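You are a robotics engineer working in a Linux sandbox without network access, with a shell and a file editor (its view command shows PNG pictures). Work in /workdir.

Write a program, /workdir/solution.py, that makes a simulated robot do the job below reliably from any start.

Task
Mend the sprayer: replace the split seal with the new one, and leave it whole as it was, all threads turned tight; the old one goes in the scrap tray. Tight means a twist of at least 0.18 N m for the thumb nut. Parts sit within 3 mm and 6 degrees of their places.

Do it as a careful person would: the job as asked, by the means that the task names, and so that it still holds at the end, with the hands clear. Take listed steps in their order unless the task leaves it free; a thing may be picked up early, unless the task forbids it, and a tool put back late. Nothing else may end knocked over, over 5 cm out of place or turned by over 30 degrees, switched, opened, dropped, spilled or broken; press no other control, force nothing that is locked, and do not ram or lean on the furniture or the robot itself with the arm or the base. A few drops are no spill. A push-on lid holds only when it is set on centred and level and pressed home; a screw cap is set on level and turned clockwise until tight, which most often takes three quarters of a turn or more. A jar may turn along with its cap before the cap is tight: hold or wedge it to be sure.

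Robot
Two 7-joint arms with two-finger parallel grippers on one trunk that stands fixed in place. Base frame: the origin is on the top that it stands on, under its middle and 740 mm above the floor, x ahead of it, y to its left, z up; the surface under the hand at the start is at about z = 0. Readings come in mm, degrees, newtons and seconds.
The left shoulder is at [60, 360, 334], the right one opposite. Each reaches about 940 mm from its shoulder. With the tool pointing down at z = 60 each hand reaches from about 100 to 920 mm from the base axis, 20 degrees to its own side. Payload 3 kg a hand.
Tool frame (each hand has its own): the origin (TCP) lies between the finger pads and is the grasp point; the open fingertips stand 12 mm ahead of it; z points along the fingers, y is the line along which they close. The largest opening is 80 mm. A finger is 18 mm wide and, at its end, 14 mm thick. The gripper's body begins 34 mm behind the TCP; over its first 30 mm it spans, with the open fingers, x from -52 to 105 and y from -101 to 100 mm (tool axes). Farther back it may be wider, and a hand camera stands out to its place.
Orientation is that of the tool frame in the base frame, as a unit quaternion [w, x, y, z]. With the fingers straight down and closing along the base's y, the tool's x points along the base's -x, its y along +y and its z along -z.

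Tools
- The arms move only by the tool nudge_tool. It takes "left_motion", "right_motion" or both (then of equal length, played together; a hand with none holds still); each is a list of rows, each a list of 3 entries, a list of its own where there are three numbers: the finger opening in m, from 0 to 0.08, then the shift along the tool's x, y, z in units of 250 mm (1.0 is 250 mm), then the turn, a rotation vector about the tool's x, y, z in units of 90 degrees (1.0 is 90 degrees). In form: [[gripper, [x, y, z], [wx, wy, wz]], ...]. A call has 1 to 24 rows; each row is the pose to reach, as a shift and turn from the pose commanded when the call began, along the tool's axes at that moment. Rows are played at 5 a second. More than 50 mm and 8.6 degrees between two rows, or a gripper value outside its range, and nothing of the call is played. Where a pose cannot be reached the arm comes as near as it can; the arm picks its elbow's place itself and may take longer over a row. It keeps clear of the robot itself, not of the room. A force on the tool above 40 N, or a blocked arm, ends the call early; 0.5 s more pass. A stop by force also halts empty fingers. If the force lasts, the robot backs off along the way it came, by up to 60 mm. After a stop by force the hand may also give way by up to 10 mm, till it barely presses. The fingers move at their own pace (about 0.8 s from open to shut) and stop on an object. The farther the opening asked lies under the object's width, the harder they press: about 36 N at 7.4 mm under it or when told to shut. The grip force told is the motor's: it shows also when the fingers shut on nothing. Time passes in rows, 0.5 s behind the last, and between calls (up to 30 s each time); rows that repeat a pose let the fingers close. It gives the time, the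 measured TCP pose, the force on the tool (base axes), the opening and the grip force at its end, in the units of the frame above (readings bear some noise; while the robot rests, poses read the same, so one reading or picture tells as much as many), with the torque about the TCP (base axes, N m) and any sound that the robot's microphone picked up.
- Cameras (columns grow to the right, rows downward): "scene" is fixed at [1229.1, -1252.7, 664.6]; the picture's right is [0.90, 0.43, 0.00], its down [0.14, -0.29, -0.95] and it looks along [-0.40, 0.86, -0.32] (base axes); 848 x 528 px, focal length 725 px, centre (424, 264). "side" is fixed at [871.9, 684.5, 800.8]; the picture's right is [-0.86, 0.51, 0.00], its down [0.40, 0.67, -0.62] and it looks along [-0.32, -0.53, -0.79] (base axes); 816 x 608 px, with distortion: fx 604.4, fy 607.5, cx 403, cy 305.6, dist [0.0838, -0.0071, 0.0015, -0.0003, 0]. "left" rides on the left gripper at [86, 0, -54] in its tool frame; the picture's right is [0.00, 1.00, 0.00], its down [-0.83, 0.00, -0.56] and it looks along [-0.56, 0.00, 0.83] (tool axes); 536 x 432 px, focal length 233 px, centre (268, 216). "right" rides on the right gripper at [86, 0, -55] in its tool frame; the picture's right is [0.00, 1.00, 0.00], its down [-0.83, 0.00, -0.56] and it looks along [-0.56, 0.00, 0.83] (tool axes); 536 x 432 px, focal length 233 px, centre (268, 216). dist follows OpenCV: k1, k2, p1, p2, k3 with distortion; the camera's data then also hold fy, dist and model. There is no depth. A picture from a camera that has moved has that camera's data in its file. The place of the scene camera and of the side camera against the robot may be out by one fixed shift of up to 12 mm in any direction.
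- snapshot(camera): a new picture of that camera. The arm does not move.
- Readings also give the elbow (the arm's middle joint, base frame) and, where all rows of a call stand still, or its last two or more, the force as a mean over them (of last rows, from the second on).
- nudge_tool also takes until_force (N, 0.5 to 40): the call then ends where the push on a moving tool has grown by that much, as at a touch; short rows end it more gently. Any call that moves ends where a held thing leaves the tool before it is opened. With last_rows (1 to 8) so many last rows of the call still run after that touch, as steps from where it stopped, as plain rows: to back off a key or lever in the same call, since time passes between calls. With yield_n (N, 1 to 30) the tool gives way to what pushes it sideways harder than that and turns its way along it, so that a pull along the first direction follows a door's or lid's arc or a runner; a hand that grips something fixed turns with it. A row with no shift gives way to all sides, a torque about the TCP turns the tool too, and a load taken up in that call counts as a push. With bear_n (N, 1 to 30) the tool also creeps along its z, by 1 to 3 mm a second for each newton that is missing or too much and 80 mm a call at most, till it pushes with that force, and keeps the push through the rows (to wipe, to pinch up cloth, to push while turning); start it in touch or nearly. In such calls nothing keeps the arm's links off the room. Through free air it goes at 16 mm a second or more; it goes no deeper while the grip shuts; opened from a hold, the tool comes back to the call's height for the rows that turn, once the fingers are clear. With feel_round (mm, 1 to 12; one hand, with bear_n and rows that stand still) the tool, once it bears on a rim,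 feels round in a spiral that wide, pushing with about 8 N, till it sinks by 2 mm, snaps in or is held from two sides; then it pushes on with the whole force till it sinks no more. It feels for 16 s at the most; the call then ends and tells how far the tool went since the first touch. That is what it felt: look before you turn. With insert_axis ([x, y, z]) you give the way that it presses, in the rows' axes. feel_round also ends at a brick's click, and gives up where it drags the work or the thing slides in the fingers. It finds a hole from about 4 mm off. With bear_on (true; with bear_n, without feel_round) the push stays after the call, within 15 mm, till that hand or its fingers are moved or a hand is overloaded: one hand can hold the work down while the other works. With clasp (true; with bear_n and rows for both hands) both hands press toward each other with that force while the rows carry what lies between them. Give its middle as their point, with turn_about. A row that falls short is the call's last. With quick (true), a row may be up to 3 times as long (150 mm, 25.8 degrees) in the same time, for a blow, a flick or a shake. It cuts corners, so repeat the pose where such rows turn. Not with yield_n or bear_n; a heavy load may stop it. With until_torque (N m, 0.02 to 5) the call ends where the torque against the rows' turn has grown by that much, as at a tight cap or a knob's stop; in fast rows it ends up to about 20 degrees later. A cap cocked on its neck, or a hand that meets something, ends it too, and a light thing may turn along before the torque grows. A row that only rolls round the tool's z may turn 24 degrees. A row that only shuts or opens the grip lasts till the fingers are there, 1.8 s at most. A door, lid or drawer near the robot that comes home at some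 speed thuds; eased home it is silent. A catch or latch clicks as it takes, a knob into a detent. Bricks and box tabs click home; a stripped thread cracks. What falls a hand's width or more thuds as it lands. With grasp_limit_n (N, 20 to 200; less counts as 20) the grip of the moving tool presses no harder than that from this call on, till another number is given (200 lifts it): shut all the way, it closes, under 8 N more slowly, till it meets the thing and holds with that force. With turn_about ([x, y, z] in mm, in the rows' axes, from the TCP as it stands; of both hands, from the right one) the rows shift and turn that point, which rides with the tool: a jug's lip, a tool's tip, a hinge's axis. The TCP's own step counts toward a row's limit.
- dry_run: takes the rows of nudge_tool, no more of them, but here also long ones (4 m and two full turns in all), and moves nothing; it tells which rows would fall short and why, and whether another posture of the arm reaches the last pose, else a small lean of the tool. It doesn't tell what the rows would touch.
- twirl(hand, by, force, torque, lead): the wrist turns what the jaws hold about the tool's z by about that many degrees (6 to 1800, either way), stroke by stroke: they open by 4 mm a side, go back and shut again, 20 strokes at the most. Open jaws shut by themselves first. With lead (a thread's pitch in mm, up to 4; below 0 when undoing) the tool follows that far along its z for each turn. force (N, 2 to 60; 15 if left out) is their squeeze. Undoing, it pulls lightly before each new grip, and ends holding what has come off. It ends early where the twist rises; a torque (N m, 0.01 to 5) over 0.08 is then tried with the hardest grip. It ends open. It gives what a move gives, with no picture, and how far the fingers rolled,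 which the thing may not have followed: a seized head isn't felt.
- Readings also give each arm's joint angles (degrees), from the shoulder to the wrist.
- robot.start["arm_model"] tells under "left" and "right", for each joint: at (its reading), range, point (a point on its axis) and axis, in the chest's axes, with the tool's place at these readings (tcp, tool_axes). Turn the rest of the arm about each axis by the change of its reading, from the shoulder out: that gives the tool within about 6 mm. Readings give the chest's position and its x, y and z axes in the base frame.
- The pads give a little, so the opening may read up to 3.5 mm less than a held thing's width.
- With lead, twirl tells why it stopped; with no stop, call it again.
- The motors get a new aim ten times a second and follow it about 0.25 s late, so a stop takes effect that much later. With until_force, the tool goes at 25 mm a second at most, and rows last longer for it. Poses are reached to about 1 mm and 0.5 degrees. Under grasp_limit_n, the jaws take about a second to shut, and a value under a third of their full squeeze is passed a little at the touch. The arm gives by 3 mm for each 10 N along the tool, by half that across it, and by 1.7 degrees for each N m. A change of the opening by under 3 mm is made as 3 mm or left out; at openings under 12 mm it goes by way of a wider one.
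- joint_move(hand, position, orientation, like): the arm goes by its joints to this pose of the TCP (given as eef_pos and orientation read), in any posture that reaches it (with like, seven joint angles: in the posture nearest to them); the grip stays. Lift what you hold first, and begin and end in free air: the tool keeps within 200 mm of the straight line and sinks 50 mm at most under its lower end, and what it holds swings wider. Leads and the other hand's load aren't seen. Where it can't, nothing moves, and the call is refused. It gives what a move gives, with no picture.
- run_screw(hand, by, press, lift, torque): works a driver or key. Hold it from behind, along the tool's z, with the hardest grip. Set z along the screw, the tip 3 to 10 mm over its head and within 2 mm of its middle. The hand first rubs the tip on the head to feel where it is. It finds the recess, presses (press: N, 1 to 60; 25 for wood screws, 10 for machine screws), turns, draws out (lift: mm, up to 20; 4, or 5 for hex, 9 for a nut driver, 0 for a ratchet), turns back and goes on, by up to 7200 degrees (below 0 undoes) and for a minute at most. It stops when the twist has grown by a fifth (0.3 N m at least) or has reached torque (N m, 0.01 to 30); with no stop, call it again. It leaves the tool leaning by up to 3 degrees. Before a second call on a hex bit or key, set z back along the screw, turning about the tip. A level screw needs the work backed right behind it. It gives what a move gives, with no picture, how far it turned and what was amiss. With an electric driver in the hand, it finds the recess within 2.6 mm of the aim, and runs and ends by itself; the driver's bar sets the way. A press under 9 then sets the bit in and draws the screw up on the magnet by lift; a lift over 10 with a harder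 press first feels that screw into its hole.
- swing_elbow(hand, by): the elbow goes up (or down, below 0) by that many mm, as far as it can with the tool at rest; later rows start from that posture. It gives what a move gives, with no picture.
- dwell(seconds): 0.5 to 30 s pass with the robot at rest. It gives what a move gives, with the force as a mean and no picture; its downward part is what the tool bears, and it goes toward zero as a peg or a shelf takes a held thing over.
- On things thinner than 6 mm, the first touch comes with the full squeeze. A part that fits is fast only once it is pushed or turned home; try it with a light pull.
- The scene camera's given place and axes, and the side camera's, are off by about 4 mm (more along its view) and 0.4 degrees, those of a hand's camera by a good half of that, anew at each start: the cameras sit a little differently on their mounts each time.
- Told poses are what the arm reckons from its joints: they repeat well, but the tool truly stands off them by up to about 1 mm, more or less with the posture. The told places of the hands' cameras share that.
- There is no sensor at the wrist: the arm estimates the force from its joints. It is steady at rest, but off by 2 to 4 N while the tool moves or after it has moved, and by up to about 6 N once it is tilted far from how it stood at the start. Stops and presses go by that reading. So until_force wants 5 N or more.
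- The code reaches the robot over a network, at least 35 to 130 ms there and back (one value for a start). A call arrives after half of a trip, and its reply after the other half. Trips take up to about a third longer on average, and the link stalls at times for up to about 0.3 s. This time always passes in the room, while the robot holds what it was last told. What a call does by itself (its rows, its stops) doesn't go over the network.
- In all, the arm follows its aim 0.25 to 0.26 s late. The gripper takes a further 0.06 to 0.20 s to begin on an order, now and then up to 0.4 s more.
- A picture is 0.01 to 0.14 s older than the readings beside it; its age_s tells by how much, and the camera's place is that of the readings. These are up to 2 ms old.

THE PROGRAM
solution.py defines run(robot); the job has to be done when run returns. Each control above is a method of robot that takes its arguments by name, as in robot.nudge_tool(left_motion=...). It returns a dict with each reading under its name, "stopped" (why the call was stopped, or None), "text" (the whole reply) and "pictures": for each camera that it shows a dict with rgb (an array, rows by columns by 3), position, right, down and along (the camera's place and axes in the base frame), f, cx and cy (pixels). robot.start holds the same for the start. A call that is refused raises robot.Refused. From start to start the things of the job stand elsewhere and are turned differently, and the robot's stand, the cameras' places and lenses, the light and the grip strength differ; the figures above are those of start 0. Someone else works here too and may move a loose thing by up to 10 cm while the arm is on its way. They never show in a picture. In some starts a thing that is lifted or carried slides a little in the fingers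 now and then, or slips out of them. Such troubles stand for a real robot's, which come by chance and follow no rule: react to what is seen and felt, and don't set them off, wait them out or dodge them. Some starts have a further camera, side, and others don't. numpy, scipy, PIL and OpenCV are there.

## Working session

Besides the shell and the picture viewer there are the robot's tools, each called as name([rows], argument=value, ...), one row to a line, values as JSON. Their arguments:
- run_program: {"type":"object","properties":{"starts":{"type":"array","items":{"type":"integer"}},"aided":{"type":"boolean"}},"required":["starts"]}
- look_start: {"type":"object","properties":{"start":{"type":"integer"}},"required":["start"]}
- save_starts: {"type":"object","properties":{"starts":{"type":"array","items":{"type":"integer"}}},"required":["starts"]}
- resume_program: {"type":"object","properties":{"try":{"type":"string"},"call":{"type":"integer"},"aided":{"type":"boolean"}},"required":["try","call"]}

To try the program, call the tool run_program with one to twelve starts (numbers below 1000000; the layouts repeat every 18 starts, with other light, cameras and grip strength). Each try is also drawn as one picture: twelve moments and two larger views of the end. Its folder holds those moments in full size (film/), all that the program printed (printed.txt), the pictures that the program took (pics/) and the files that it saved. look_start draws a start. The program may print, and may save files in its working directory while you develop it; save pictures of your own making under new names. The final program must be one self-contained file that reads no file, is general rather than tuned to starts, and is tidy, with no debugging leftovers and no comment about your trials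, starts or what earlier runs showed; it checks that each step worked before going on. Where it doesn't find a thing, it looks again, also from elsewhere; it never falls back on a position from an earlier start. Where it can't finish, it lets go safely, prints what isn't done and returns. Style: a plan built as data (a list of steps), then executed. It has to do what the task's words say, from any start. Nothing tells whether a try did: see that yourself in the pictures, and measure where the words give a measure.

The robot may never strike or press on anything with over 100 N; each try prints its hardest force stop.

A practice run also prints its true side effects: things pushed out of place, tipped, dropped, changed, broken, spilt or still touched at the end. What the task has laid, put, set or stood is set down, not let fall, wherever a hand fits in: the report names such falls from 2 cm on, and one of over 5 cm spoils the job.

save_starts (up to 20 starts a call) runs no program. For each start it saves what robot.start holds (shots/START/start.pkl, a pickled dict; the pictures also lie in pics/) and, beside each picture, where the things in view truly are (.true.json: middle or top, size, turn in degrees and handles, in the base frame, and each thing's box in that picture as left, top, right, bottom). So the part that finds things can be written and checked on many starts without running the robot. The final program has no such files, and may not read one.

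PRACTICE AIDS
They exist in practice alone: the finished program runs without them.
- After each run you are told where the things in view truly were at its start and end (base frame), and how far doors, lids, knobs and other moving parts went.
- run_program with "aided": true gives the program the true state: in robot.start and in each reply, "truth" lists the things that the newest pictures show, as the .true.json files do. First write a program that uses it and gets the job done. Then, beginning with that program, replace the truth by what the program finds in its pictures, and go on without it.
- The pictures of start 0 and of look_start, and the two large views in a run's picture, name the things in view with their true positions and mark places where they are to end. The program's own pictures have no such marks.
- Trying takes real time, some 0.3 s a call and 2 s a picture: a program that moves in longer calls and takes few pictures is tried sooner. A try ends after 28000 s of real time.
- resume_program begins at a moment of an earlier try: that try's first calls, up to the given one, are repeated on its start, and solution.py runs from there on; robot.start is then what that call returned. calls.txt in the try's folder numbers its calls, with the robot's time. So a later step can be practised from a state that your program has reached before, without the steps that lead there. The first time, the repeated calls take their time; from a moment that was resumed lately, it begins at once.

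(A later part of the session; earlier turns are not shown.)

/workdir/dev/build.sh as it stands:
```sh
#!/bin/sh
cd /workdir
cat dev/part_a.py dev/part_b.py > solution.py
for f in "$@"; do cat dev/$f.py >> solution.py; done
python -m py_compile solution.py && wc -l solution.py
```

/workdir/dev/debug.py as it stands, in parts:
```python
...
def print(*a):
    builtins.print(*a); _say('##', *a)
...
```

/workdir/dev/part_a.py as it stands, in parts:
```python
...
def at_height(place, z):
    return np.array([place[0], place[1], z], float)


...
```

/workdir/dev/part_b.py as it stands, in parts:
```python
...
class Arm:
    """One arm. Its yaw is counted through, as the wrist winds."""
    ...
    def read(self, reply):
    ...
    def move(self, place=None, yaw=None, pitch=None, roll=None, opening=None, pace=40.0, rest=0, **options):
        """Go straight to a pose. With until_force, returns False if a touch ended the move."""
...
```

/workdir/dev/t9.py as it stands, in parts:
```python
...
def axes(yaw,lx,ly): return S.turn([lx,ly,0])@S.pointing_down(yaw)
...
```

```bash
cd /workdir/dev; cat > x1.py <<'E'


def run(robot):
    arm = Arm(robot, 'right', {}); arm.opening = 0
    home = arm.tool.place.copy(); load = np.array([-2.3, 0.8, 0])
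    def show(tag, r):
        arm.read(r); arm.aim = arm.tool
        print(tag, np.round(np.array(r['right_eef_pos']) - home, 1), round(arm.yaw), 'F', r['right_wrist_force'], (r['stopped'] or '')[:150]); return r
    still = [[0, [0, 0, 0], [0, 0, 0]]] * 3
    def pull():
        up = [[0, [0, 0, -k / 250], [0, 0, 0]] for k in (1.5, 3, 4.5, 6, 6, 6)]
        return show('   pull', robot.nudge_tool(right_motion=up))['right_wrist_force'][2] < -3
    for off in [(4, 0, 0), (2.5, 0, 0), (1.2, 0, 0), (0, 0, 0), (-1, 0, 0)]:
        arm.move(home + off, 180, pace=3)
        show(f'{off} bear', robot.nudge_tool(right_motion=still * 3, bear_n=7))
        about = (arm.tool.axes.T @ load).tolist()
        rows = [[0, [0, 0, 0], [0, 0, k / 90]] for k in np.arange(7.5, 91, 7.5)]
        show('   turn', robot.nudge_tool(right_motion=rows, bear_n=7, turn_about=about))
        if pull(): return
        arm.move(at_height(arm.tool.place, home[2] + 1))
E
./build.sh x1
```

```text
1363 solution.py
```

resume_program(try="032_start642", call=321, aided=true)

```text
start 642: the program ran to its end; ended at 595 s after 19 calls; force stops 0; side effects: spray nut is still touched; picture: runs/035_start642/film.png
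truly, at the start (base frame, mm): spray valve middle [527.0, -48.0, 63.0], turned 86.0 degrees; new seal middle [413.0, -331.0, 21.0], turned 86.0 degrees; brass diffuser middle [530.0, -14.0, 89.0], turned 86.0 degrees; rubber bumper middle [530.0, -14.0, 101.0], turned 86.0 degrees; spray face middle [530.0, -14.0, 110.0], turned 86.0 degrees; thumb nut middle [530.0, -14.0, 126.0], turned 86.0 degrees; split seal middle [530.0, -14.0, 80.0], turned 86.0 degrees; spray scrap top [570.0, 331.0, 4.0], turned 108.0 degrees; scrap tray middle [570.0, 331.0, 14.0], turned 108.0 degrees; white parts board middle [513.0, -338.0, 8.0], turned 86.0 degrees
truly, at the end (base frame, mm): spray valve middle [527.0, -48.0, 63.0], turned 86.0 degrees; new seal middle [529.0, -14.0, 80.0], turned 72.0 degrees; brass diffuser middle [529.0, -14.0, 90.0], turned 79.0 degrees; rubber bumper middle [529.0, -14.0, 102.0], turned 82.0 degrees; spray face middle [529.0, -14.0, 111.0], turned 82.0 degrees; thumb nut middle [530.0, -14.0, 131.0], turned 1.0 degrees; split seal middle [568.0, 329.0, 9.0], turned 87.0 degrees; spray scrap top [570.0, 331.0, 4.0], turned 108.0 degrees; sprayer leaflet middle [228.0, 48.0, 133.0], turned 89.0 degrees; white parts board middle [513.0, -338.0, 8.0], turned 86.0 degrees; scrap tray middle [570.0, 331.0, 14.0], turned 108.0 degrees
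(4, 0, 0) bear [ 3.9  0.2 -3.8] 180 F [-2.4, 0.2, 5.5] 
   turn [ 1.4 -1.  -3.8] 90 F [-0.6, -0.7, 6.0] 
   pull [ 0.6 -1.7 -0.9] 90 F [-0.6, 2.1, 0.5] 
(2.5, 0, 0) bear [ 2.9  0.9 -4.1] 180 F [-2.7, 2.2, 8.3] 
   turn [ 0.4 -1.1 -4.1] 90 F [-1.2, -1.8, 5.6] 
   pull [-0.8 -1.  -0.8] 90 F [-2.1, 1.0, -0.6] 
(1.2, 0, 0) bear [ 1.7 -0.3 -3.8] 180 F [-3.3, -0.1, 6.9] 
   turn [-1.1 -1.5 -4.1] 90 F [-0.1, 2.6, 4.9] 
   pull [-1.4 -1.9 -0.8] 90 F [-1.8, 0.6, 0.2] 
(0, 0, 0) bear [-1.9  0.5 -5. ] 180 F [-7.2, -1.9, 6.8] 
   turn [-3.  -0.7 -5.5] 90 F [-4.3, -2.0, 8.3] 
   pull [-3.  -0.7 -5.4] 90 F [1.0, 2.0, -5.5]
```

```bash
cd /workdir; ls; ls dev; wc -l dev/part_a.py dev/part_b.py; cat dev/build.sh; cat dev/x1.py
```

```text
__pycache__
dev
out
pics
runs
shots
solution.py
start0
bak_a1.py
bak_b1.py
build.sh
chaos.py
clean_v1.py
common.py
debug.py
lib0.py
mont.py
nutloss.py
old_a.py
old_b.py
part_a.py
part_b.py
rl.py
strip.py
t1.py
t10.py
t11.py
t12.py
t13.py
t14.py
t2.py
t3.py
t4.py
t40.py
t41.py
t42.py
t43.py
t44.py
t45.py
t46.py
t47.py
t48.py
t49.py
t5.py
t50.py
t51.py
t52.py
t53.py
t6.py
t7.py
t8.py
t9.py
toss.py
v0.py
x1.py
  518 dev/part_a.py
  825 dev/part_b.py
 1343 total
#!/bin/sh
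cd /workdir
cat dev/part_a.py dev/part_b.py > solution.py
for f in "$@"; do cat dev/$f.py >> solution.py; done
python -m py_compile solution.py && wc -l solution.py


def run(robot):
    arm = Arm(robot, 'right', {}); arm.opening = 0
    home = arm.tool.place.copy(); load = np.array([-2.3, 0.8, 0])
    def show(tag, r):
        arm.read(r); arm.aim = arm.tool
        print(tag, np.round(np.array(r['right_eef_pos']) - home, 1), round(arm.yaw), 'F', r['right_wrist_force'], (r['stopped'] or '')[:150]); return r
    still = [[0, [0, 0, 0], [0, 0, 0]]] * 3
    def pull():
        up = [[0, [0, 0, -k / 250], [0, 0, 0]] for k in (1.5, 3, 4.5, 6, 6, 6)]
        return show('   pull', robot.nudge_tool(right_motion=up))['right_wrist_force'][2] < -3
    for off in [(4, 0, 0), (2.5, 0, 0), (1.2, 0, 0), (0, 0, 0), (-1, 0, 0)]:
        arm.move(home + off, 180, pace=3)
        show(f'{off} bear', robot.nudge_tool(right_motion=still * 3, bear_n=7))
        about = (arm.tool.axes.T @ load).tolist()
        rows = [[0, [0, 0, 0], [0, 0, k / 90]] for k in np.arange(7.5, 91, 7.5)]
        show('   turn', robot.nudge_tool(right_motion=rows, bear_n=7, turn_about=about))
        if pull(): return
        arm.move(at_height(arm.tool.place, home[2] + 1))
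```

```bash
cd /workdir; cat dev/part_b.py | head -420
```

```text
# ---------------------------------------------------------------- an arm

TRAVEL = 165.0   # height of the TCP at which a hand and its load clear the sprayer's head
LOW = 70.0       # and at which they clear what lies on the table
SURVEY = 330.0   # height of the TCP for an overview, and out of the way
MEETING = 260.0  # and at which the hands meet, lying level
LOWEST = 92.5    # height of the TCP over the stem at which the palm just clears its tip
PLAY = 18.0      # how much wider than a part the fingers open for it
TOUCH = 6.0      # N
PITCHES = (0, -15, 15, -25, 30, 45)  # at which the hand's body still clears the top that a part lies on


class Mishap(Exception):
    """A step went wrong in a way that looking and trying again may mend."""

    def __init__(self, message, cost=1):
        super().__init__(message)
        self.cost = cost  # how many of a step's attempts it uses up


class Arm:
    """One arm. Its yaw is counted through, as the wrist winds."""

    def __init__(self, robot, side, loose):
        self.robot, self.side = robot, side
        self.loose = loose  # where it notes the parts that it lets go of
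        self.outward = 1 if side == "left" else -1
        self.camera_error = np.zeros(6)
        self.part = None  # what it holds,
        self.span = 0.0   # how wide that is between the fingers,
        self.load = None  # and its pose in the tool's frame
        self.read(robot.start)
        self.aim = self.tool
        self.opening = min(self.width, 80.0)

    def read(self, reply):
        quaternion = np.roll(reply[self.side + "_orientation"], -1)
        self.tool = Pose(np.array(reply[self.side + "_eef_pos"], float), Rotation.from_quat(quaternion).as_matrix())
        self.width, self.squeeze = reply[self.side + "_gripper_width"], reply[self.side + "_gripper_force"]
        yaw, *lean = attitude_of(self.tool.axes)
        wound = self.outward * (reply[self.side + "_joint angles"][6] - 30)
        self.yaw = wound + (yaw - wound + 180) % 360 - 180
        self.pitch, self.roll = 5 * np.round(np.divide(lean, 5))

    def call(self, control, **arguments):
        """Run a control of the robot; returns why it was stopped, if it was."""
        try:
            reply = getattr(self.robot, control)(**arguments)
        except self.robot.Refused as refusal:
            self.aim = self.tool
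            raise Mishap(f"the robot refused: {refusal}") from refusal
        self.read(reply)
        stopped = reply["stopped"] or ""
        if stopped or control != "nudge_tool":
            self.aim = self.tool
        if self.part and ("left the tool" in stopped or self.squeeze < 1.5 or self.width < 4):
            part, self.part, self.aim = self.part, None, self.tool
            self.loose[part] = Pose(at_height(self.tool.place, 0))
            raise Mishap(f"the {part.name} slipped out of the fingers")
        return stopped

    def grips(self, part, span):
        return self.squeeze > 1.5 and span - part.give - 3 < self.width < span + 3

    def rows(self, path):
        """The rows that lead from the present aim through poses given as place, yaw, pitch and roll."""
        rows, last = [], np.zeros(3)
        for pose in path:
            twist = turn_between(self.aim.axes, pointing_down(*pose[3:]))
            if np.linalg.norm(twist - last) > 180:  # past half a turn: count on the same way round
                twist *= 1 - 360 / np.linalg.norm(twist)
            rows.append([self.opening / 1000, (self.aim.own(pose[:3]) / 250).tolist(), (twist / 90).tolist()])
            last = twist
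        return rows

    @property
    def stance(self):
        return np.r_[self.aim.place, self.yaw, self.pitch, self.roll]

    def move(self, place=None, yaw=None, pitch=None, roll=None, opening=None, pace=40.0, rest=0, **options):
        """Go straight to a pose. With until_force, returns False if a touch ended the move."""
        if opening is not None:
            self.opening = min(opening, 80.0)
        start = self.stance
        goal = np.r_[start[:3] if place is None else place,
                     [old if new is None else new for old, new in zip(start[3:], (yaw, pitch, roll))]]
        count = int(max(np.linalg.norm((goal - start)[:3]) / pace, np.linalg.norm((goal - start)[3:]) / 7.5)) + 1
        path = list(np.linspace(start, goal, count + 1)[1:]) + [goal] * rest
        for stretch in (path[first:first + 22] for first in range(0, len(path), 22)):
            rows = self.rows(stretch)
            self.aim = Pose(stretch[-1][:3], pointing_down(*stretch[-1][3:]))
            stopped = self.call("nudge_tool", **{self.side + "_motion": rows}, **options)
            if stopped and "until_force" in options:
                return False
            shift, twist = self.tool.place - self.aim.place, turn_between(self.aim.axes, self.tool.axes)
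            if stopped or np.linalg.norm(shift) > 6 or np.linalg.norm(twist) > 4:
                self.aim = self.tool
                raise Mishap(f"the {self.side} hand did not get where it was sent")
            # The arm follows its aim with a little stick and slip; the readings keep the aim from drifting.
            self.aim = Pose(self.aim.place + 0.35 * shift, self.aim.axes @ turn(0.35 * twist))
        return True

    def back_out(self, by, **options):
        self.move(self.aim.place - by * pointing_down(*self.stance[3:])[:, 2], **options)

    def rise(self, z, **options):
        if self.aim.place[2] < z - 2:
            self.move(at_height(self.aim.place, z), **options)

    def serves(self, place):
        """Whether the hand gets to the place with ease, and a little beyond it to look."""
        return apart(place, (5, 360 * self.outward)) < 770 and place[1] * self.outward > -200

    def can_reach(self, place, yaw, pitch):
        over = np.r_[place[:2], TRAVEL, yaw, pitch, 0]
        path = np.r_[np.linspace(self.stance, over, 12), np.linspace(over, np.r_[place, over[3:]], 4)]
        return "every row is in reach" in self.robot.dry_run(**{self.side + "_motion": self.rows(path)})["text"]

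    def look(self):
        picture = self.robot.snapshot(camera=self.side)["pictures"][self.side]
        return View(picture, self.tool, self.width, self.camera_error)

    def close_on(self, part, span, seen):
        """Shut the fingers on the part and take note of how it lies between them."""
        self.move(opening=span - 7.5 if part.give else 0, rest=2, grasp_limit_n=22 if part.give else 32)
        if not self.grips(part, span):
            self.move(rest=4)  # the fingers may be slow to start
        if not self.grips(part, span):
            self.move(opening=span + PLAY, rest=1)
            raise Mishap(f"the fingers missed the {part.name}")
        self.loose.pop(part, None)
        along = self.tool.axes.T @ seen.axes[:, 2]
        axes = turn([0, np.degrees(np.arctan2(along[0], along[2])), 0])  # the fingers have squared it to their faces
        middle = self.tool.own(seen.carry(part.height / 2 * UP)) * [1, 0, 1]
        self.part, self.span, self.load = part, span, Pose(middle - part.height / 2 * axes[:, 2], axes, GOOD)

    def check_load(self, view):
        """See how the held part lies in the fingers, as it may have slid or turned there."""
        part, across = self.part, self.tool.axes[:, 1]
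        squash = np.eye(3) - np.outer(across, across) * bool(part.give) * max(0, 1 - (self.width + 0.7) / self.span)
        seen = fit([view], part.shape, Pose(self.held.place, squash @ self.held.axes), (1.5, 1.5, 0))
        slid = fit([view], part.shape, seen, (2.5, 2.5, 3))
        if abs(slid.place[2] - seen.place[2]) > 1.3 and slid.quality > seen.quality:
            seen = slid
        turned = fit([view], part.shape, slid, (2, 2, 2), tilt=8)
        if turned.quality > seen.quality + 0.05:
            seen = turned
        rivals = [fit([view], part.shape, turned_over(part, seen), (1, 1, 1))] if part.sided else []
        if seen.quality < CLEAR:
            for pitch in np.arange(0, 360, 22.5) if part.sided else np.arange(90, 270, 22.5):
                axes = squash @ self.tool.axes @ turn([0, pitch, 0])
                guess = Pose(self.tool.carry(7 * UP) - part.height / 2 * axes[:, 2], axes)
                rivals.append(fit([view], part.shape, guess, (4, 4, 5), tilt=0 if pitch == 180 else 8))
        seen = best_of([seen] + rivals, -1)
        self.load.quality = seen.quality
        if seen.quality > FAINT:
            axes = self.tool.axes.T @ np.linalg.inv(squash) @ seen.axes
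            self.load = Pose(self.tool.own(seen.place), axes, seen.quality)

    @property
    def held(self):
        """The held part's pose in the base frame."""
        return Pose(self.tool.carry(self.load.place), self.tool.axes @ self.load.axes)

    @property
    def holds_square(self):
        """Whether the load is known to lie well in the fingers and in line with them, either way up."""
        if self.load.quality <= FAINT or abs(self.load.place[0]) > 7 or not self.grips(self.part, self.span):
            return False
        return self.load.tilt < 5 or (self.load.tilt > 175 and self.span == self.part.width
                                      and abs(self.load.place[2] - self.part.grip) < 6)

    @property
    def holds_upright(self):
        return self.holds_square and self.load.tilt > 90

    def bring(self, foot, **options):
        """Move so that the held part's foot comes to this place."""
        return self.move(foot - pointing_down(*self.stance[3:]) @ self.load.place, **options)

    def hover(self, place, gap, **options):
        """Move so that the load is over the place, and it or the fingertips this far above it."""
        under = footing(self.part, self.held)
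        under[2] = min(under[2], self.tool.carry(np.array([[-9, 0, 12], [9, 0, 12]]))[:, 2].min())
        return self.move(self.tool.place + place + gap * UP - under, **options)

    def release(self):
        self.loose[self.part], self.part = self.held, None
        self.move(opening=self.span + PLAY, rest=1)


# ---------------------------------------------------------------- grasps

def clearance(points, tool, opening):
    """The least distance of the points from the hand, as it comes in along its fingers."""
    local = tool.own(points)
    local[:, 1] = np.abs(local[:, 1])
    boxes = np.array([[[-9, opening / 2, -300], [9, opening / 2 + 14, 12]],  # finger
                      [[-11, 0, -300], [11, opening / 2 + 26, -14]],         # its root
                      [[-24, -101, -300], [24, 101, -34]],                   # palm
                      [[-52, -20, -300], [0, 20, -34]],                      # block on the palm
                      [[70, -17, -300], [105, 17, -38]],                     # camera
                      [[0, -17, -300], [105, 17, -70]],                      # its stalk
                      [[-55, -55, -300], [55, 55, -100]]])                   # wrist
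    outside = np.maximum(boxes[:, :1] - local, local - boxes[:, 1:])
    return (np.linalg.norm(np.maximum(outside, 0), axis=2) + np.minimum(outside.max(2), 0)).min()


def bedded(part, seen, obstacles):
    """The sighting, lifted a little if it has sunk into the top that the part lies on."""
    foot = footing(part, seen)
    close = np.linalg.norm((obstacles - foot)[:, :2], axis=1) < part.radius + 25
    top = obstacles[close & (obstacles[:, 2] < foot[2] + 4), 2].max(initial=0)
    return replace(seen, place=seen.place + np.clip(top - foot[2], 0, 4) * UP)


def grasp_point(part, seen, yaw, pitch):
    """Where the TCP goes to take a part that lies like this, and how wide the part is there."""
    if pointing_down(yaw, pitch)[:, 2] @ seen.axes[:, 2] < -0.99:
        place, span = seen.carry(part.grip * UP), part.width
    else:
        place, span = seen.carry(part.shape.drums[0][2] / 2 * UP) + 4 * UP, 2 * part.radius
    fingertips = 12 * np.cos(np.radians(pitch)) + 11 * abs(np.sin(np.radians(pitch)))
    return at_height(place, max(place[2], footing(part, seen)[2] + fingertips + 2)), span


def levelling(part, axis):
    """The pitch at which to let go of a part whose axis lies so in the tool, and how ill it then lands."""
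    def cost(pitch):
        tilt = np.degrees(np.arccos(np.clip(pointing_down(0, pitch)[2] @ axis, -1, 1)))
        lean = min(tilt, 180 - tilt)
        return lean / 20 + max(0, lean - 35) / 3 + 4 * (part.sided and tilt > 90) + abs(pitch) / 100

    pitch = min(range(min(PITCHES), max(PITCHES) + 1, 5), key=cost)
    return pitch, cost(pitch)


def grasps(arm, part, seen, obstacles, failed):
    """Yaws and pitches at which to take the part, the best first."""
    obstacles = obstacles[(obstacles[:, 2] > footing(part, seen)[2] + 4)
                          & (np.linalg.norm(obstacles - seen.place, axis=1) < 320)]

    def merit(attitude):
        place, span = grasp_point(part, seen, *attitude)
        tool = Pose(place, pointing_down(*attitude))
        room = clearance(np.vstack([obstacles, place - 100 * UP]), tool, span + PLAY)
        axis = tool.axes.T @ seen.axes[:, 2]
        failures = sum(apart(spot, seen.place) < 30 and abs(attitude[0] - yaw) < 25 and attitude[1] == pitch
                       for spot, yaw, pitch in failed)
        return (min(3 * room, room, 8) - 40 * abs(axis[1]) - levelling(part, axis)[1] - 4 * failures
                - abs(attitude[0]) / 90 - abs(attitude[1]) / 15 - 3 * (abs(axis[0]) > 0.08))

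    yaws = -arm.outward * np.arange(-45, 226, 10)
    return sorted(((yaw, pitch) for yaw in np.r_[0, yaws] for pitch in PITCHES), key=merit, reverse=True)


def slab(pose, size, spacing=8.0):
    """Points all over a rectangle."""
    x, y = np.meshgrid(*(np.linspace(-s / 2, s / 2, int(s / spacing) + 1) for s in size))
    return pose.carry(np.c_[x.ravel(), y.ravel(), np.zeros(x.size)])


# ---------------------------------------------------------------- the job

TIGHT, FIRM = 0.2, 0.3       # N m on the thumb nut: what it must bear, and the most that it is given
STROKE, STROKES = 150.0, 16  # turn of the wrist on the thumb nut between two grips; how many at most

LOOKOUTS = {"right": [(470, -20), (470, -300), (400, -160), (560, -160), (470, 170), (470, -450)],
            "left": [(470, 330), (470, 480), (400, 400), (560, 400), (470, 180)]}
ROUND_VIEWS = [(70, 0, 0), (35, 75, 0), (35, -75, 0), (0, 0, 0), (20, 0, 60), (20, 0, 120)]  # back, aside, yaw
PARKING = [(-15, 48), (-15, -48), (75, -48), (75, 48), (105, 0), (30, 0), (-105, 62), (-105, -62)]  # on the board
SEARCH = [(x, y) for x in (370, 510, 650) for y in range(-540, 541, 135)]
FEELERS = [(0, 0), (1.3, 0), (-1.3, 0), (0, 1.3), (0, -1.3), (2, 2), (-2, -2), (2, -2), (-2, 2)]  # round the stem


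def within_reach(place):
    """The nearest place from which a hand can look without nearing the leaflet or stretching."""
    return np.clip(place[:2], (370, -560), (660, 560))


class Job:
    """What is known of the table, and the steps of the plan."""

    def __init__(self, robot):
        self.head = [SEAT, OLD_SEAL, DIFFUSER, BUMPER, FACE, NUT]  # what sits on the stem
        self.loose = {}    # the parts that lie about, each with its pose as last known
        self.stem = None   # where the stem's axis meets the table
        self.valve = None  # axes of the valve, x along its handle
        self.board = self.tray = None
        self.blocked = []  # places where something else stands in the way
        self.failed = []   # place, yaw and pitch of the grasps that were tried since one last held
        self.right, self.left = Arm(robot, "right", self.loose), Arm(robot, "left", self.loose)

    def obstacles(self, but=None):
        """Points on all that a hand must keep clear of."""
        valve = Pose(self.stem, self.valve)
        points = [valve.carry(circle(19, z, 12)) for z in (50, 62)]
        points += [rims(part, Pose(at_height(self.stem, part.seat))) for part in self.head]
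        points += [valve.carry(circle(STEM_RADIUS, z, 4)) for z in np.linspace(80, STEM_TIP, 6)]
        for middle, size in (((0, 0, 40), (44, 64)), ((75, 0, 40), (130, 28)), ((75, 0, 62), (130, 12)),
                             ((20, 0, PLATE_TOP), PLATE_SIZE)):
            points.append(slab(Pose(valve.carry(np.array(middle)), self.valve), size, 6.0))
        points += [rims(part, pose) for part, pose in self.loose.items() if part is not but]
        points += [place + circle(8, 0, 6) for place in self.blocked]
        points += [slab(self.board, BOARD_SIZE), self.tray.carry(rectangle(TRAY_SIZE, 0, 6.0)[0])]
        points.append(slab(Pose(np.array([270, 0, 135]), turn([0, 63, 0])), (300, 640), 12.0))  # the leaflet's room
        return np.vstack(points)

    # -- getting about

    @property
    def holder(self):
        """The arm that holds a part, if one does."""
        return next((arm for arm in (self.right, self.left) if arm.part), None)

    def other(self, arm):
        return self.left if arm is self.right else self.right

    def arm_for(self, place, arm):
        """This arm if it serves the place, else the other."""
        return arm if arm.serves(place) or not self.other(arm).serves(place) else self.other(arm)

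    def stand_by(self, arm):
        place = np.array([470, 480 * arm.outward, SURVEY])
        if np.linalg.norm(arm.aim.place - place) > 20:
            arm.rise(TRAVEL)
            arm.move(place, 0, 0, 0)

    def travel(self, arm, place, yaw=0.0, pitch=0.0, **options):
        self.stand_by(self.other(arm))
        arm.rise(TRAVEL)
        arm.move(place, yaw, pitch, 0, **options)

    def carry(self, arm, place, yaw=0.0):
        """Take the load towards the place, low and round the valve where it goes along the handle."""
        across = self.valve[:, 1] * -np.sign(self.valve[0, 1])
        way = [at_height(self.stem + 95 * across, TRAVEL),
               at_height(self.stem + 70 * across + 170 * self.valve[:, 0], LOW)]
        start, end = (np.array([arm.aim.place, place]) - self.stem) @ self.valve[:, 0]
        if arm is self.left or arm.pitch or arm.roll or min(start, end) > 20 or max(start, end) < 200:
            self.travel(arm, at_height(place, TRAVEL), yaw)
        elif start < end:
            arm.rise(TRAVEL)
            for spot in way:
                arm.move(spot)
            arm.move(at_height(place, LOW), yaw)
        else:
            for spot in way[::-1]:
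                arm.move(spot, yaw)

    def lookouts(self, arm):
        """Overviews of the arm's side of the table, one after the other."""
        for spot in LOOKOUTS[arm.side]:
            self.travel(arm, at_height(spot, SURVEY))
            yield arm.look()

    def view_of(self, arm, place, back=25.0, aside=0.0, yaw=0.0):
        """A picture from the travelling height, with the camera drawn back towards the place."""
        self.travel(arm, at_height(place, TRAVEL) + turn([0, 0, yaw]) @ [back, aside, 0], yaw, rest=1)
        return arm.look()

    # -- finding things

    def find_sprayer(self):
        for view in self.lookouts(self.right):
            if self.spot_head(view, view.eye + [140, 0, 0], 330):
                return self.calibrate(self.right)
        raise Mishap("the sprayer is not to be seen")

    def spot_head(self, view, near, reach):
        """Search the picture for the sprayer's head as it should now be."""
        key = max(self.head, key=lambda part: part.radius)
        found = candidates(view, key, at_height(near, key.seat), reach, [np.eye(3)], 5)
        head = best_of(fit([view], head_shape(self.head), Pose(at_height(s.place, 0)), (2, 2, 0)) for s in found)
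        plate = head and find_rectangle(view, PLATE_SIZE, "bluish", at_height(head.place, PLATE_TOP), 35, 0.3)
        if plate:
            self.stem = head.place
            self.valve = plate.axes @ turn([0, 0, 180 * (plate.own(head.place)[0] > 0)])
        return bool(plate)

    def calibrate(self, arm):
        """Learn how the hand's camera sits on its mount, from the head seen from several sides."""
        self.find_stem(arm)
        views = [self.view_of(arm, self.stem, back, aside, -arm.outward * yaw) for back, aside, yaw in ROUND_VIEWS]
        for spread in ((4, 4, 2), (1, 1, 1)):
            seen = [fit([view], head_shape(self.head), Pose(self.stem), spread) for view in views]
            clear = [k for k, s in enumerate(seen) if s.quality > FAINT]
            if len(clear) < len(views) - 1:
                raise Mishap("the sprayer's head did not show from all sides")
            arm.camera_error[:] = camera_error([views[k] for k in clear], [seen[k] for k in clear])
            self.stem = fit(views, head_shape(self.head), Pose(self.stem), (3, 3, 0)).place

    def find_stem(self, arm, yaw=0.0):
        """Look closely at the stem, following the valve if it has moved; returns the picture."""
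        for back in (25, 50, 5, 70):
            view = self.view_of(arm, self.stem, back, yaw=yaw)
            head = fit([view], head_shape(self.head), Pose(self.stem), (3, 3, 0))
            if head.quality > FAIR:
                if NUT not in self.head:
                    head = fit([view], stem_shape(self.head), head, (0.4, 0.4, 0))
                self.stem = head.place
                return view
            self.spot_head(view, self.stem, 140)
        raise Mishap("the sprayer's head does not look as it should")

    def find_board(self):
        for view in self.lookouts(self.right):
            seal = spot_part(view, NEW_SEAL, at_height(view.eye + [140, 0, 0], BOARD_TOP), 330)
            board = seal and find_rectangle(view, BOARD_SIZE, "white", at_height(seal.place, BOARD_TOP), 220)
            if board and abs(board.place[1] - view.eye[1]) < 200:
                self.loose[NEW_SEAL], self.board = seal, board
                self.blocked.append(at_height(seal.place, 2 * BOARD_TOP))  # the seal's stand
                return
        raise Mishap("the board with the new seal is not to be seen")

    def find_tray(self):
        for view in self.lookouts(self.left):
            tray = find_rectangle(view, TRAY_SIZE, "orange", at_height(view.eye + [140, 0, 0], TRAY_RIM), 260)
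```

```bash
cd /workdir; sed -n 420,830p dev/part_b.py
```

```text
            tray = find_rectangle(view, TRAY_SIZE, "orange", at_height(view.eye + [140, 0, 0], TRAY_RIM), 260)
            if tray:
                self.tray = tray
                return
        raise Mishap("the scrap tray is not to be seen")

    def follow_tray(self):
        """Stand over the tray, wherever it is now; returns the picture."""
        for _ in range(3):
            last = self.tray
            view = self.view_of(self.left, last.place, 10)
            tray = find_rectangle(view, TRAY_SIZE, "orange", last.place, 130)
            if tray is None:
                self.find_tray()
                continue
            self.tray = tray
            if apart(last.place, tray.place) < 30:
                return view
        raise Mishap("the scrap tray does not stay in view")

    def seen_on_stem(self, views, part):
        """The part's pose if it is anywhere on the stem, else None."""
        stem = Shape(()) if part is NUT else stem_shape(self.head + [part])
        found = [fit(views, part.shape, Pose(at_height(self.stem, z)), (1, 1, 2.5), around=stem)
                 for z in np.arange(part.seat, STEM_TIP + 3, 6)]
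        return best_of(s for s in found if shows_colour(views[0], part, s) and apart(s.place, self.stem) < 4)

    def spottings(self, arm, part):
        """Where pictures seem to show the part, round its last place first and then all over the table."""
        def askew(arm, view, spot):
            yield arm, view, spot_part(view, part, spot, 150, True)
            if apart(spot, self.stem) < 110:
                for z in (40, self.head[-1].seat + self.head[-1].height, STEM_TIP - 6):
                    yield arm, view, spot_part(view, part, at_height(self.stem, z), 45, True)

        last, taken = self.loose[part].place, []
        for spot in [last] + sorted(SEARCH, key=lambda spot: apart(spot, last)):
            spot = at_height(within_reach(spot), TRAY_FLOOR)
            arm = self.arm_for(spot, arm)
            taken.append((arm, self.view_of(arm, spot), spot))
            yield arm, taken[-1][1], spot_part(taken[-1][1], part, spot, 150)
            if len(taken) == 1:
                yield from askew(*taken[0])
        for picture in taken[1:]:
            yield from askew(*picture)

    def is_another(self, views, part, seen):
        """Whether the sighting is rather of another part, which was left there and still shows."""
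        for other, pose in self.loose.items():
            doubtful = abs(other.radius - part.radius) < 4 or seen.quality < GOOD
            if other is not part and doubtful and apart(pose.place, seen.place) < 20:
                rival = settle(views, other, pose, (4, 4, 1))
                if rival.quality > GOOD and shows_colour(views[-1], other, rival):
                    return True
        return False

    def locate(self, arm, part):
        """Search for a loose part; returns an arm that serves it, its pose and pictures of it."""
        def promise(finding):
            return finding[1].quality - 0.1 * sum(apart(spot, finding[1].place) < 30 for spot, *_ in self.failed)

        if apart(self.loose[part].place, self.stem) < 180:
            views = [self.view_of(arm, self.stem, back) for back in (60, 10)]
            seen = self.seen_on_stem(views, part)
            if seen:
                return arm, seen, views
        found = []
        for arm, view, spotted in (s for s in self.spottings(arm, part) if s[2]):
            place = within_reach(spotted.place)
            taker = self.arm_for(place, arm)
            views = [view if taker is arm and apart(place, view.tool.place) < 45 else self.view_of(taker, place),
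                     self.view_of(taker, place, 55, np.copysign(50, place[1] - self.stem[1]))]
            seen = make_out(views, part, spotted)
            if seen and not self.is_another(views, part, seen):
                found.append((taker, seen, views))
                if seen.quality > (GOOD if lies_flat(part, seen) else CLEAR):
                    del found[:-1]
                    break
        if not found:
            raise Mishap(f"the {part.name} is not to be seen", 4)
        arm, self.loose[part], views = max(found, key=promise)
        return arm, self.loose[part], views

    # -- taking parts

    def fetch(self, arm, part):
        """Get the part into a hand, upright and square in the fingers; returns the arm that has it."""
        for _ in range(5):
            arm = self.holder or self.take(arm, part)
            if arm.holds_upright:
                return arm
            if arm.holds_square:
                self.hand_over(arm)
            else:
                self.park(arm)
        raise Mishap(f"the {part.name} does not come to lie well in the fingers")

    def take(self, arm, part):
        """Take the part as it lies, with this arm if it can; returns the arm that has it."""
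        if part in self.head:
            views = [self.find_stem(arm)]
            seen = Pose(at_height(self.stem, part.seat))
        else:
            arm, seen, views = self.locate(arm, part)
        if apart(seen.place, self.stem) < 5 and seen.tilt < 90:
            self.take_off_stem(arm, part, seen)
        else:
            self.pick_up(arm, part, seen, views)
        return arm

    def take_off_stem(self, arm, part, seen):
        place = at_height(seen.place, max(seen.place[2] + part.grip, LOWEST))
        self.travel(arm, at_height(place, TRAVEL), opening=part.width + PLAY)
        seen = self.reach_round(arm, part, seen, place, Shape(()) if part is NUT else stem_shape([part]))
        self.head, self.loose[part] = [p for p in self.head if p is not part], seen
        if part is NUT:
            self.unscrew(arm)
            seen = Pose(arm.tool.place - part.grip * UP)
        arm.close_on(part, part.width, seen)
        arm.bring(at_height(arm.held.place, max(STEM_TIP, arm.held.place[2]) + 6), pace=6)

    def unscrew(self, arm):
        for force in (20, 20, 30, 40):
            stopped = arm.call("twirl", hand=arm.side, by=-900, force=force, lead=-STEM_PITCH)
            if "come off" in stopped:
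                return
            arm.move(at_height(self.stem, arm.aim.place[2]), opening=NUT.width + PLAY)
        raise Mishap("the thumb nut does not come off")

    def pick_up(self, arm, part, seen, views):
        obstacles = self.obstacles(part)
        for _ in range(3):
            planned = bedded(part, seen, obstacles)
            self.poise(arm, part, planned, obstacles)
            views = views + [arm.look()]
            seen = make_out(views, part, planned) or planned
            if abs(seen.axes[:, 2] @ planned.axes[:, 2]) > 0.93:
                break
        self.confirm(views[-1], part, seen, Shape(()))
        seen = bedded(part, seen, obstacles)
        place, span = grasp_point(part, seen, arm.yaw, arm.pitch)
        arm.close_on(part, span, self.reach_round(arm, part, seen, place, Shape(())))
        self.failed.clear()
        arm.back_out(35, pace=15)
        arm.check_load(arm.look())

    def poise(self, arm, part, seen, obstacles):
        """Choose a grasp, and bring the open hand in line for it a little short of the part."""
        for yaw, pitch in grasps(arm, part, seen, obstacles, self.failed)[:40]:
            place, span = grasp_point(part, seen, yaw, pitch)
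            if arm.can_reach(place, yaw, pitch):
                self.failed.append((seen.place, yaw, pitch))
                short = place - 32 * pointing_down(yaw, pitch)[:, 2]
                self.travel(arm, at_height(short, max(TRAVEL, short[2])), yaw, pitch, opening=span + PLAY)
                arm.move(short + 30 * UP)
                return self.approach(arm, part, short, pace=10)
        raise Mishap(f"the {part.name} lies out of reach")

    def approach(self, arm, part, place, pace):
        if not arm.move(place, pace=pace, rest=1, until_force=TOUCH) and np.linalg.norm(arm.tool.place - place) > 5:
            raise Mishap(f"something is in the hand's way at the {part.name}")

    def confirm(self, view, part, seen, around):
        """The part's pose in a picture from close by, where it must still be."""
        near = fit([view], part.shape, seen, (2, 2, 0), around=around)
        if near.quality < (FAINT if shows_colour(view, part, near) else CLEAR):
            raise Mishap(f"the {part.name} is no longer where it was")
        return near

    def reach_round(self, arm, part, seen, place, around):
        """Bring the open fingers round the part; returns its pose as seen from there."""
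        arm.move(place - 22 * pointing_down(arm.yaw, arm.pitch)[:, 2], pace=20)
        self.approach(arm, part, place, pace=3)
        near = self.confirm(arm.look(), part, seen, around)
        if apart(near.place, seen.place) > 2.5:
            arm.move(arm.aim.place + near.place - seen.place, pace=4)
        return near

    def hand_over(self, giver):
        """Pass the load to the other hand, face to face, which turns it over."""
        part, taker = giver.part, self.other(giver)
        meeting = np.array([np.clip(self.stem[0] - 100, 430, 520), 0, MEETING])
        self.travel(giver, meeting + (0, 60 * giver.outward, 0))
        giver.move(meeting, roll=90 * giver.outward)
        giver.check_load(giver.look())
        if not giver.holds_square:
            raise Mishap(f"the {part.name} has shifted in the fingers")
        seen = giver.held if giver.load.tilt < 90 else turned_over(part, giver.held)
        place = seen.carry(part.grip * UP)
        taker.move(place + (0, 150 * taker.outward, 0), -90 * taker.outward, -90, opening=part.width + PLAY)
        taker.move(place + (0, 25 * taker.outward, 0), pace=25)
        self.approach(taker, part, place, pace=4)
        giver.move()
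        taker.close_on(part, part.width, replace(seen, axes=taker.tool.axes @ turn([180, 0, 0])))
        giver.release()
        del self.loose[part]
        giver.back_out(60, pace=15)
        self.travel(taker, meeting + (0, 60 * taker.outward, 0))
        taker.check_load(taker.look())

    # -- putting parts

    def set_down(self, arm, place):
        """Lower the held part onto the surface at this place until it bears, and let go."""
        part = arm.part
        self.carry(arm, place)
        arm.move(pitch=levelling(part, arm.load.axes[:, 2])[0])
        arm.hover(place, 35)
        arm.check_load(arm.look())
        clear = arm.hover(place, 7 if arm.load.quality > GOOD else 18, pace=5, until_force=TOUCH)
        if not clear or arm.hover(place, -11, pace=2, until_force=TOUCH):
            self.blocked.append(place + 20 * UP)
            raise Mishap(f"there is no room for the {part.name} where it was to lie")
        arm.release()
        arm.back_out(35)

    def park(self, arm):
        """Lay the held part down where there is room, on the board if the arm gets there."""
        table = [np.array([x, y, 0.0]) for x in (440, 520, 600) for y in range(-520, 521, 40)]
        spots = [self.board.carry(at_height(spot, 0)) for spot in PARKING]
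        spots += sorted(table, key=lambda spot: apart(spot, arm.aim.place))
        obstacles = self.obstacles()

        def room(spot):
            higher = obstacles[obstacles[:, 2] > spot[2] + 3]
            gaps = np.linalg.norm((higher - spot)[:, :2], axis=1) - 70 * (higher[:, 2] > 45)
            return min(gaps.min(), 55)

        pitch = levelling(arm.part, arm.load.axes[:, 2])[0]
        for spot in sorted(spots, key=room, reverse=True):
            if arm.serves(spot) and arm.can_reach(spot + 10 * UP, 0, pitch):
                return self.set_down(arm, spot)
        raise Mishap(f"there is no place for the {arm.part.name} within reach")

    def lay_aside(self, part):
        """Take the part off the stem and see that it lies apart from it."""
        for _ in range(3):
            if part in self.head or self.holder:
                self.park(self.fetch(self.right, part))
            arm, seen, _ = self.locate(self.right, part)
            if lies_flat(part, seen) and apart(seen.place, self.stem) > 120:
                return
            self.park(self.take(arm, part))
        raise Mishap(f"the {part.name} does not stay where it is laid")

    def scrap(self, part):
        arm = self.fetch(self.left, part)
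        if arm is self.right:
            self.hand_over(arm)
        self.follow_tray()
        self.set_down(self.left, at_height(self.tray.place, TRAY_FLOOR))
        if not self.in_tray(part):
            raise Mishap(f"the {part.name} does not lie in the tray")

    def in_tray(self, part):
        seen = spot_part(self.follow_tray(), part, at_height(self.tray.place, TRAY_FLOOR), 100)
        self.loose[part] = seen or self.loose[part]
        return seen and np.all(np.abs(self.tray.own(seen.place)[:2]) < np.divide(TRAY_SIZE, 2) - 15)

    def check_scrap(self, part):
        if self.holder or not self.in_tray(part):
            self.scrap(part)

    def bring_over_stem(self, part, wound):
        """Hold the part just over the stem's tip, its hole in line with it; returns the arm that does."""
        arm = self.fetch(self.right, part)
        yaw = self.wound_back(arm) if wound else 0.0
        self.carry(arm, self.stem, yaw)
        arm.check_load(self.find_stem(arm, yaw))
        if not arm.holds_upright:
            raise Mishap(f"the {part.name} has shifted in the fingers")
        arm.bring(at_height(self.stem, STEM_TIP + 14))
        arm.bring(at_height(self.stem, STEM_TIP + 5), pace=5)
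        return arm

    def put_on(self, part):
        arm = self.bring_over_stem(part, False)
        for shift in FEELERS:
            axis = self.stem + at_height(shift, 0)
            arm.bring(at_height(axis, STEM_TIP + 3), pace=5)
            arm.bring(at_height(axis, STEM_TIP - 9), pace=1.5, until_force=9)
            if arm.held.place[2] < STEM_TIP - 5:
                break
            arm.bring(at_height(arm.held.place, STEM_TIP + 3), pace=5)
        else:
            self.park(arm)
            raise Mishap(f"the {part.name} does not go onto the stem")
        seat = max(part.seat + 0.5, LOWEST + 0.5 - arm.load.place[2])
        for force in (10, 12, 15):
            if arm.bring(at_height(arm.held.place, seat), pace=3, until_force=force) or arm.held.place[2] < seat + 2:
                break
        arm.release()
        self.check_seat(arm, part)

    def check_seat(self, arm, part):
        views = [self.view_of(arm, self.stem, back, yaw=arm.yaw) for back in (0, 60)]
        head = fit(views, head_shape(self.head + [part]), Pose(self.stem), (3, 3, 0))
        if head.quality > CLEAR:
            self.stem = head.place  # the valve may have been nudged
        seen = self.seen_on_stem(views, part)
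        if not seen or not -4 < seen.place[2] - part.seat < 3:
            raise Mishap(f"the {part.name} does not sit in its place")
        self.head.append(part)
        del self.loose[part]

    def wound_back(self, arm):
        """The yaw from which the wrist has a whole stroke to go, clockwise."""
        return 180.0 if arm is self.right else 30.0

    def screw_on(self, part):
        arm = self.bring_over_stem(part, True)
        arm.bring(at_height(self.stem, STEM_TIP + 2), pace=3)
        still = {arm.side + "_motion": [[0, [0, 0, 0], [0, 0, 0]]] * 3}
        if "sank" not in arm.call("nudge_tool", **still, bear_n=7, feel_round=3):
            arm.aim = arm.tool
            self.park(arm)
            raise Mishap("the thumb nut does not find the stem")
        self.loose[part], arm.part = arm.held, None
        for strokes in range(STROKES):
            if self.turn_nut(arm, STROKE, TIGHT):
                if strokes < 4:
                    raise Mishap("the thumb nut jams on its thread")
                self.turn_nut(arm, 45, FIRM)
                if self.turn_nut(arm, 45, TIGHT):
                    return self.check_seat(arm, part)
        raise Mishap("the thumb nut does not come tight")

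    def turn_nut(self, arm, by, torque):
        """One stroke on the nut, then the wrist goes back; returns whether the torque was reached."""
        stopped = arm.call("twirl", hand=arm.side, by=by, force=20, lead=STEM_PITCH, torque=torque)
        if arm.width < NUT.width:
            raise Mishap("the thumb nut is gone from the stem")
        arm.move(opening=NUT.width + PLAY)
        arm.move(at_height(self.stem, max(arm.aim.place[2], NUT.seat + NUT.grip)), self.wound_back(arm))
        return "rose to the torque" in stopped

    # -- between and after the steps

    def recover(self):
        """After a mishap, draw the hands back."""
        for arm in (self.right, self.left):
            if not arm.part:
                with suppress(Mishap):
                    arm.move(opening=max(arm.opening, arm.span + PLAY))
        for arm in (self.right, self.left):
            try:
                if arm.aim.place[2] < TRAVEL - 10 or arm.pitch or arm.roll:
                    arm.back_out(30, pace=10)
                    arm.rise(TRAVEL)
            except Mishap:
                arm.move(at_height(arm.aim.place, max(arm.aim.place[2], TRAVEL)), pitch=0, roll=0)

    def withdraw(self):
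        if self.holder:
            self.park(self.holder)
        for arm in (self.right, self.left):
            self.stand_by(arm)


# ---------------------------------------------------------------- the plan

PLAN = [
    ("find the sprayer", Job.find_sprayer),
    ("find the board and the new seal", Job.find_board),
    ("find the scrap tray", Job.find_tray),
    ("ready the left hand's camera", lambda job: job.calibrate(job.left)),
    ("unscrew the thumb nut", Job.lay_aside, NUT),
    ("take off the spray face", Job.lay_aside, FACE),
    ("take off the bumper", Job.lay_aside, BUMPER),
    ("take off the diffuser", Job.lay_aside, DIFFUSER),
    ("put the split seal in the scrap tray", Job.scrap, OLD_SEAL),
    ("put on the new seal", Job.put_on, NEW_SEAL),
    ("put on the diffuser", Job.put_on, DIFFUSER),
    ("put on the bumper", Job.put_on, BUMPER),
    ("put on the spray face", Job.put_on, FACE),
    ("screw the thumb nut tight", Job.screw_on, NUT),
    ("see that the split seal is still in the tray", Job.check_scrap, OLD_SEAL),
]
ATTEMPTS = 10


def attempt(job, title, action, *arguments):
    """Do one step, trying again after a mishap; returns whether it was done."""
    used = 0
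    while used < ATTEMPTS:
        try:
            if used:
                job.recover()
            action(job, *arguments)
            return True
        except Mishap as mishap:
            print(f"{title}: {mishap}")
            used += mishap.cost
    return False


def run(robot):
    job = Job(robot)
    left_to_do = list(PLAN)
    while left_to_do and attempt(job, *left_to_do[0]):
        left_to_do.pop(0)
    attempt(job, "take the hands away", Job.withdraw)
    if left_to_do:
        print("Not done: " + "; ".join(step[0] for step in left_to_do) + ".")
    else:
        print("Done: the sprayer has its new seal, the thumb nut is tight, the old seal is in the tray.")
```

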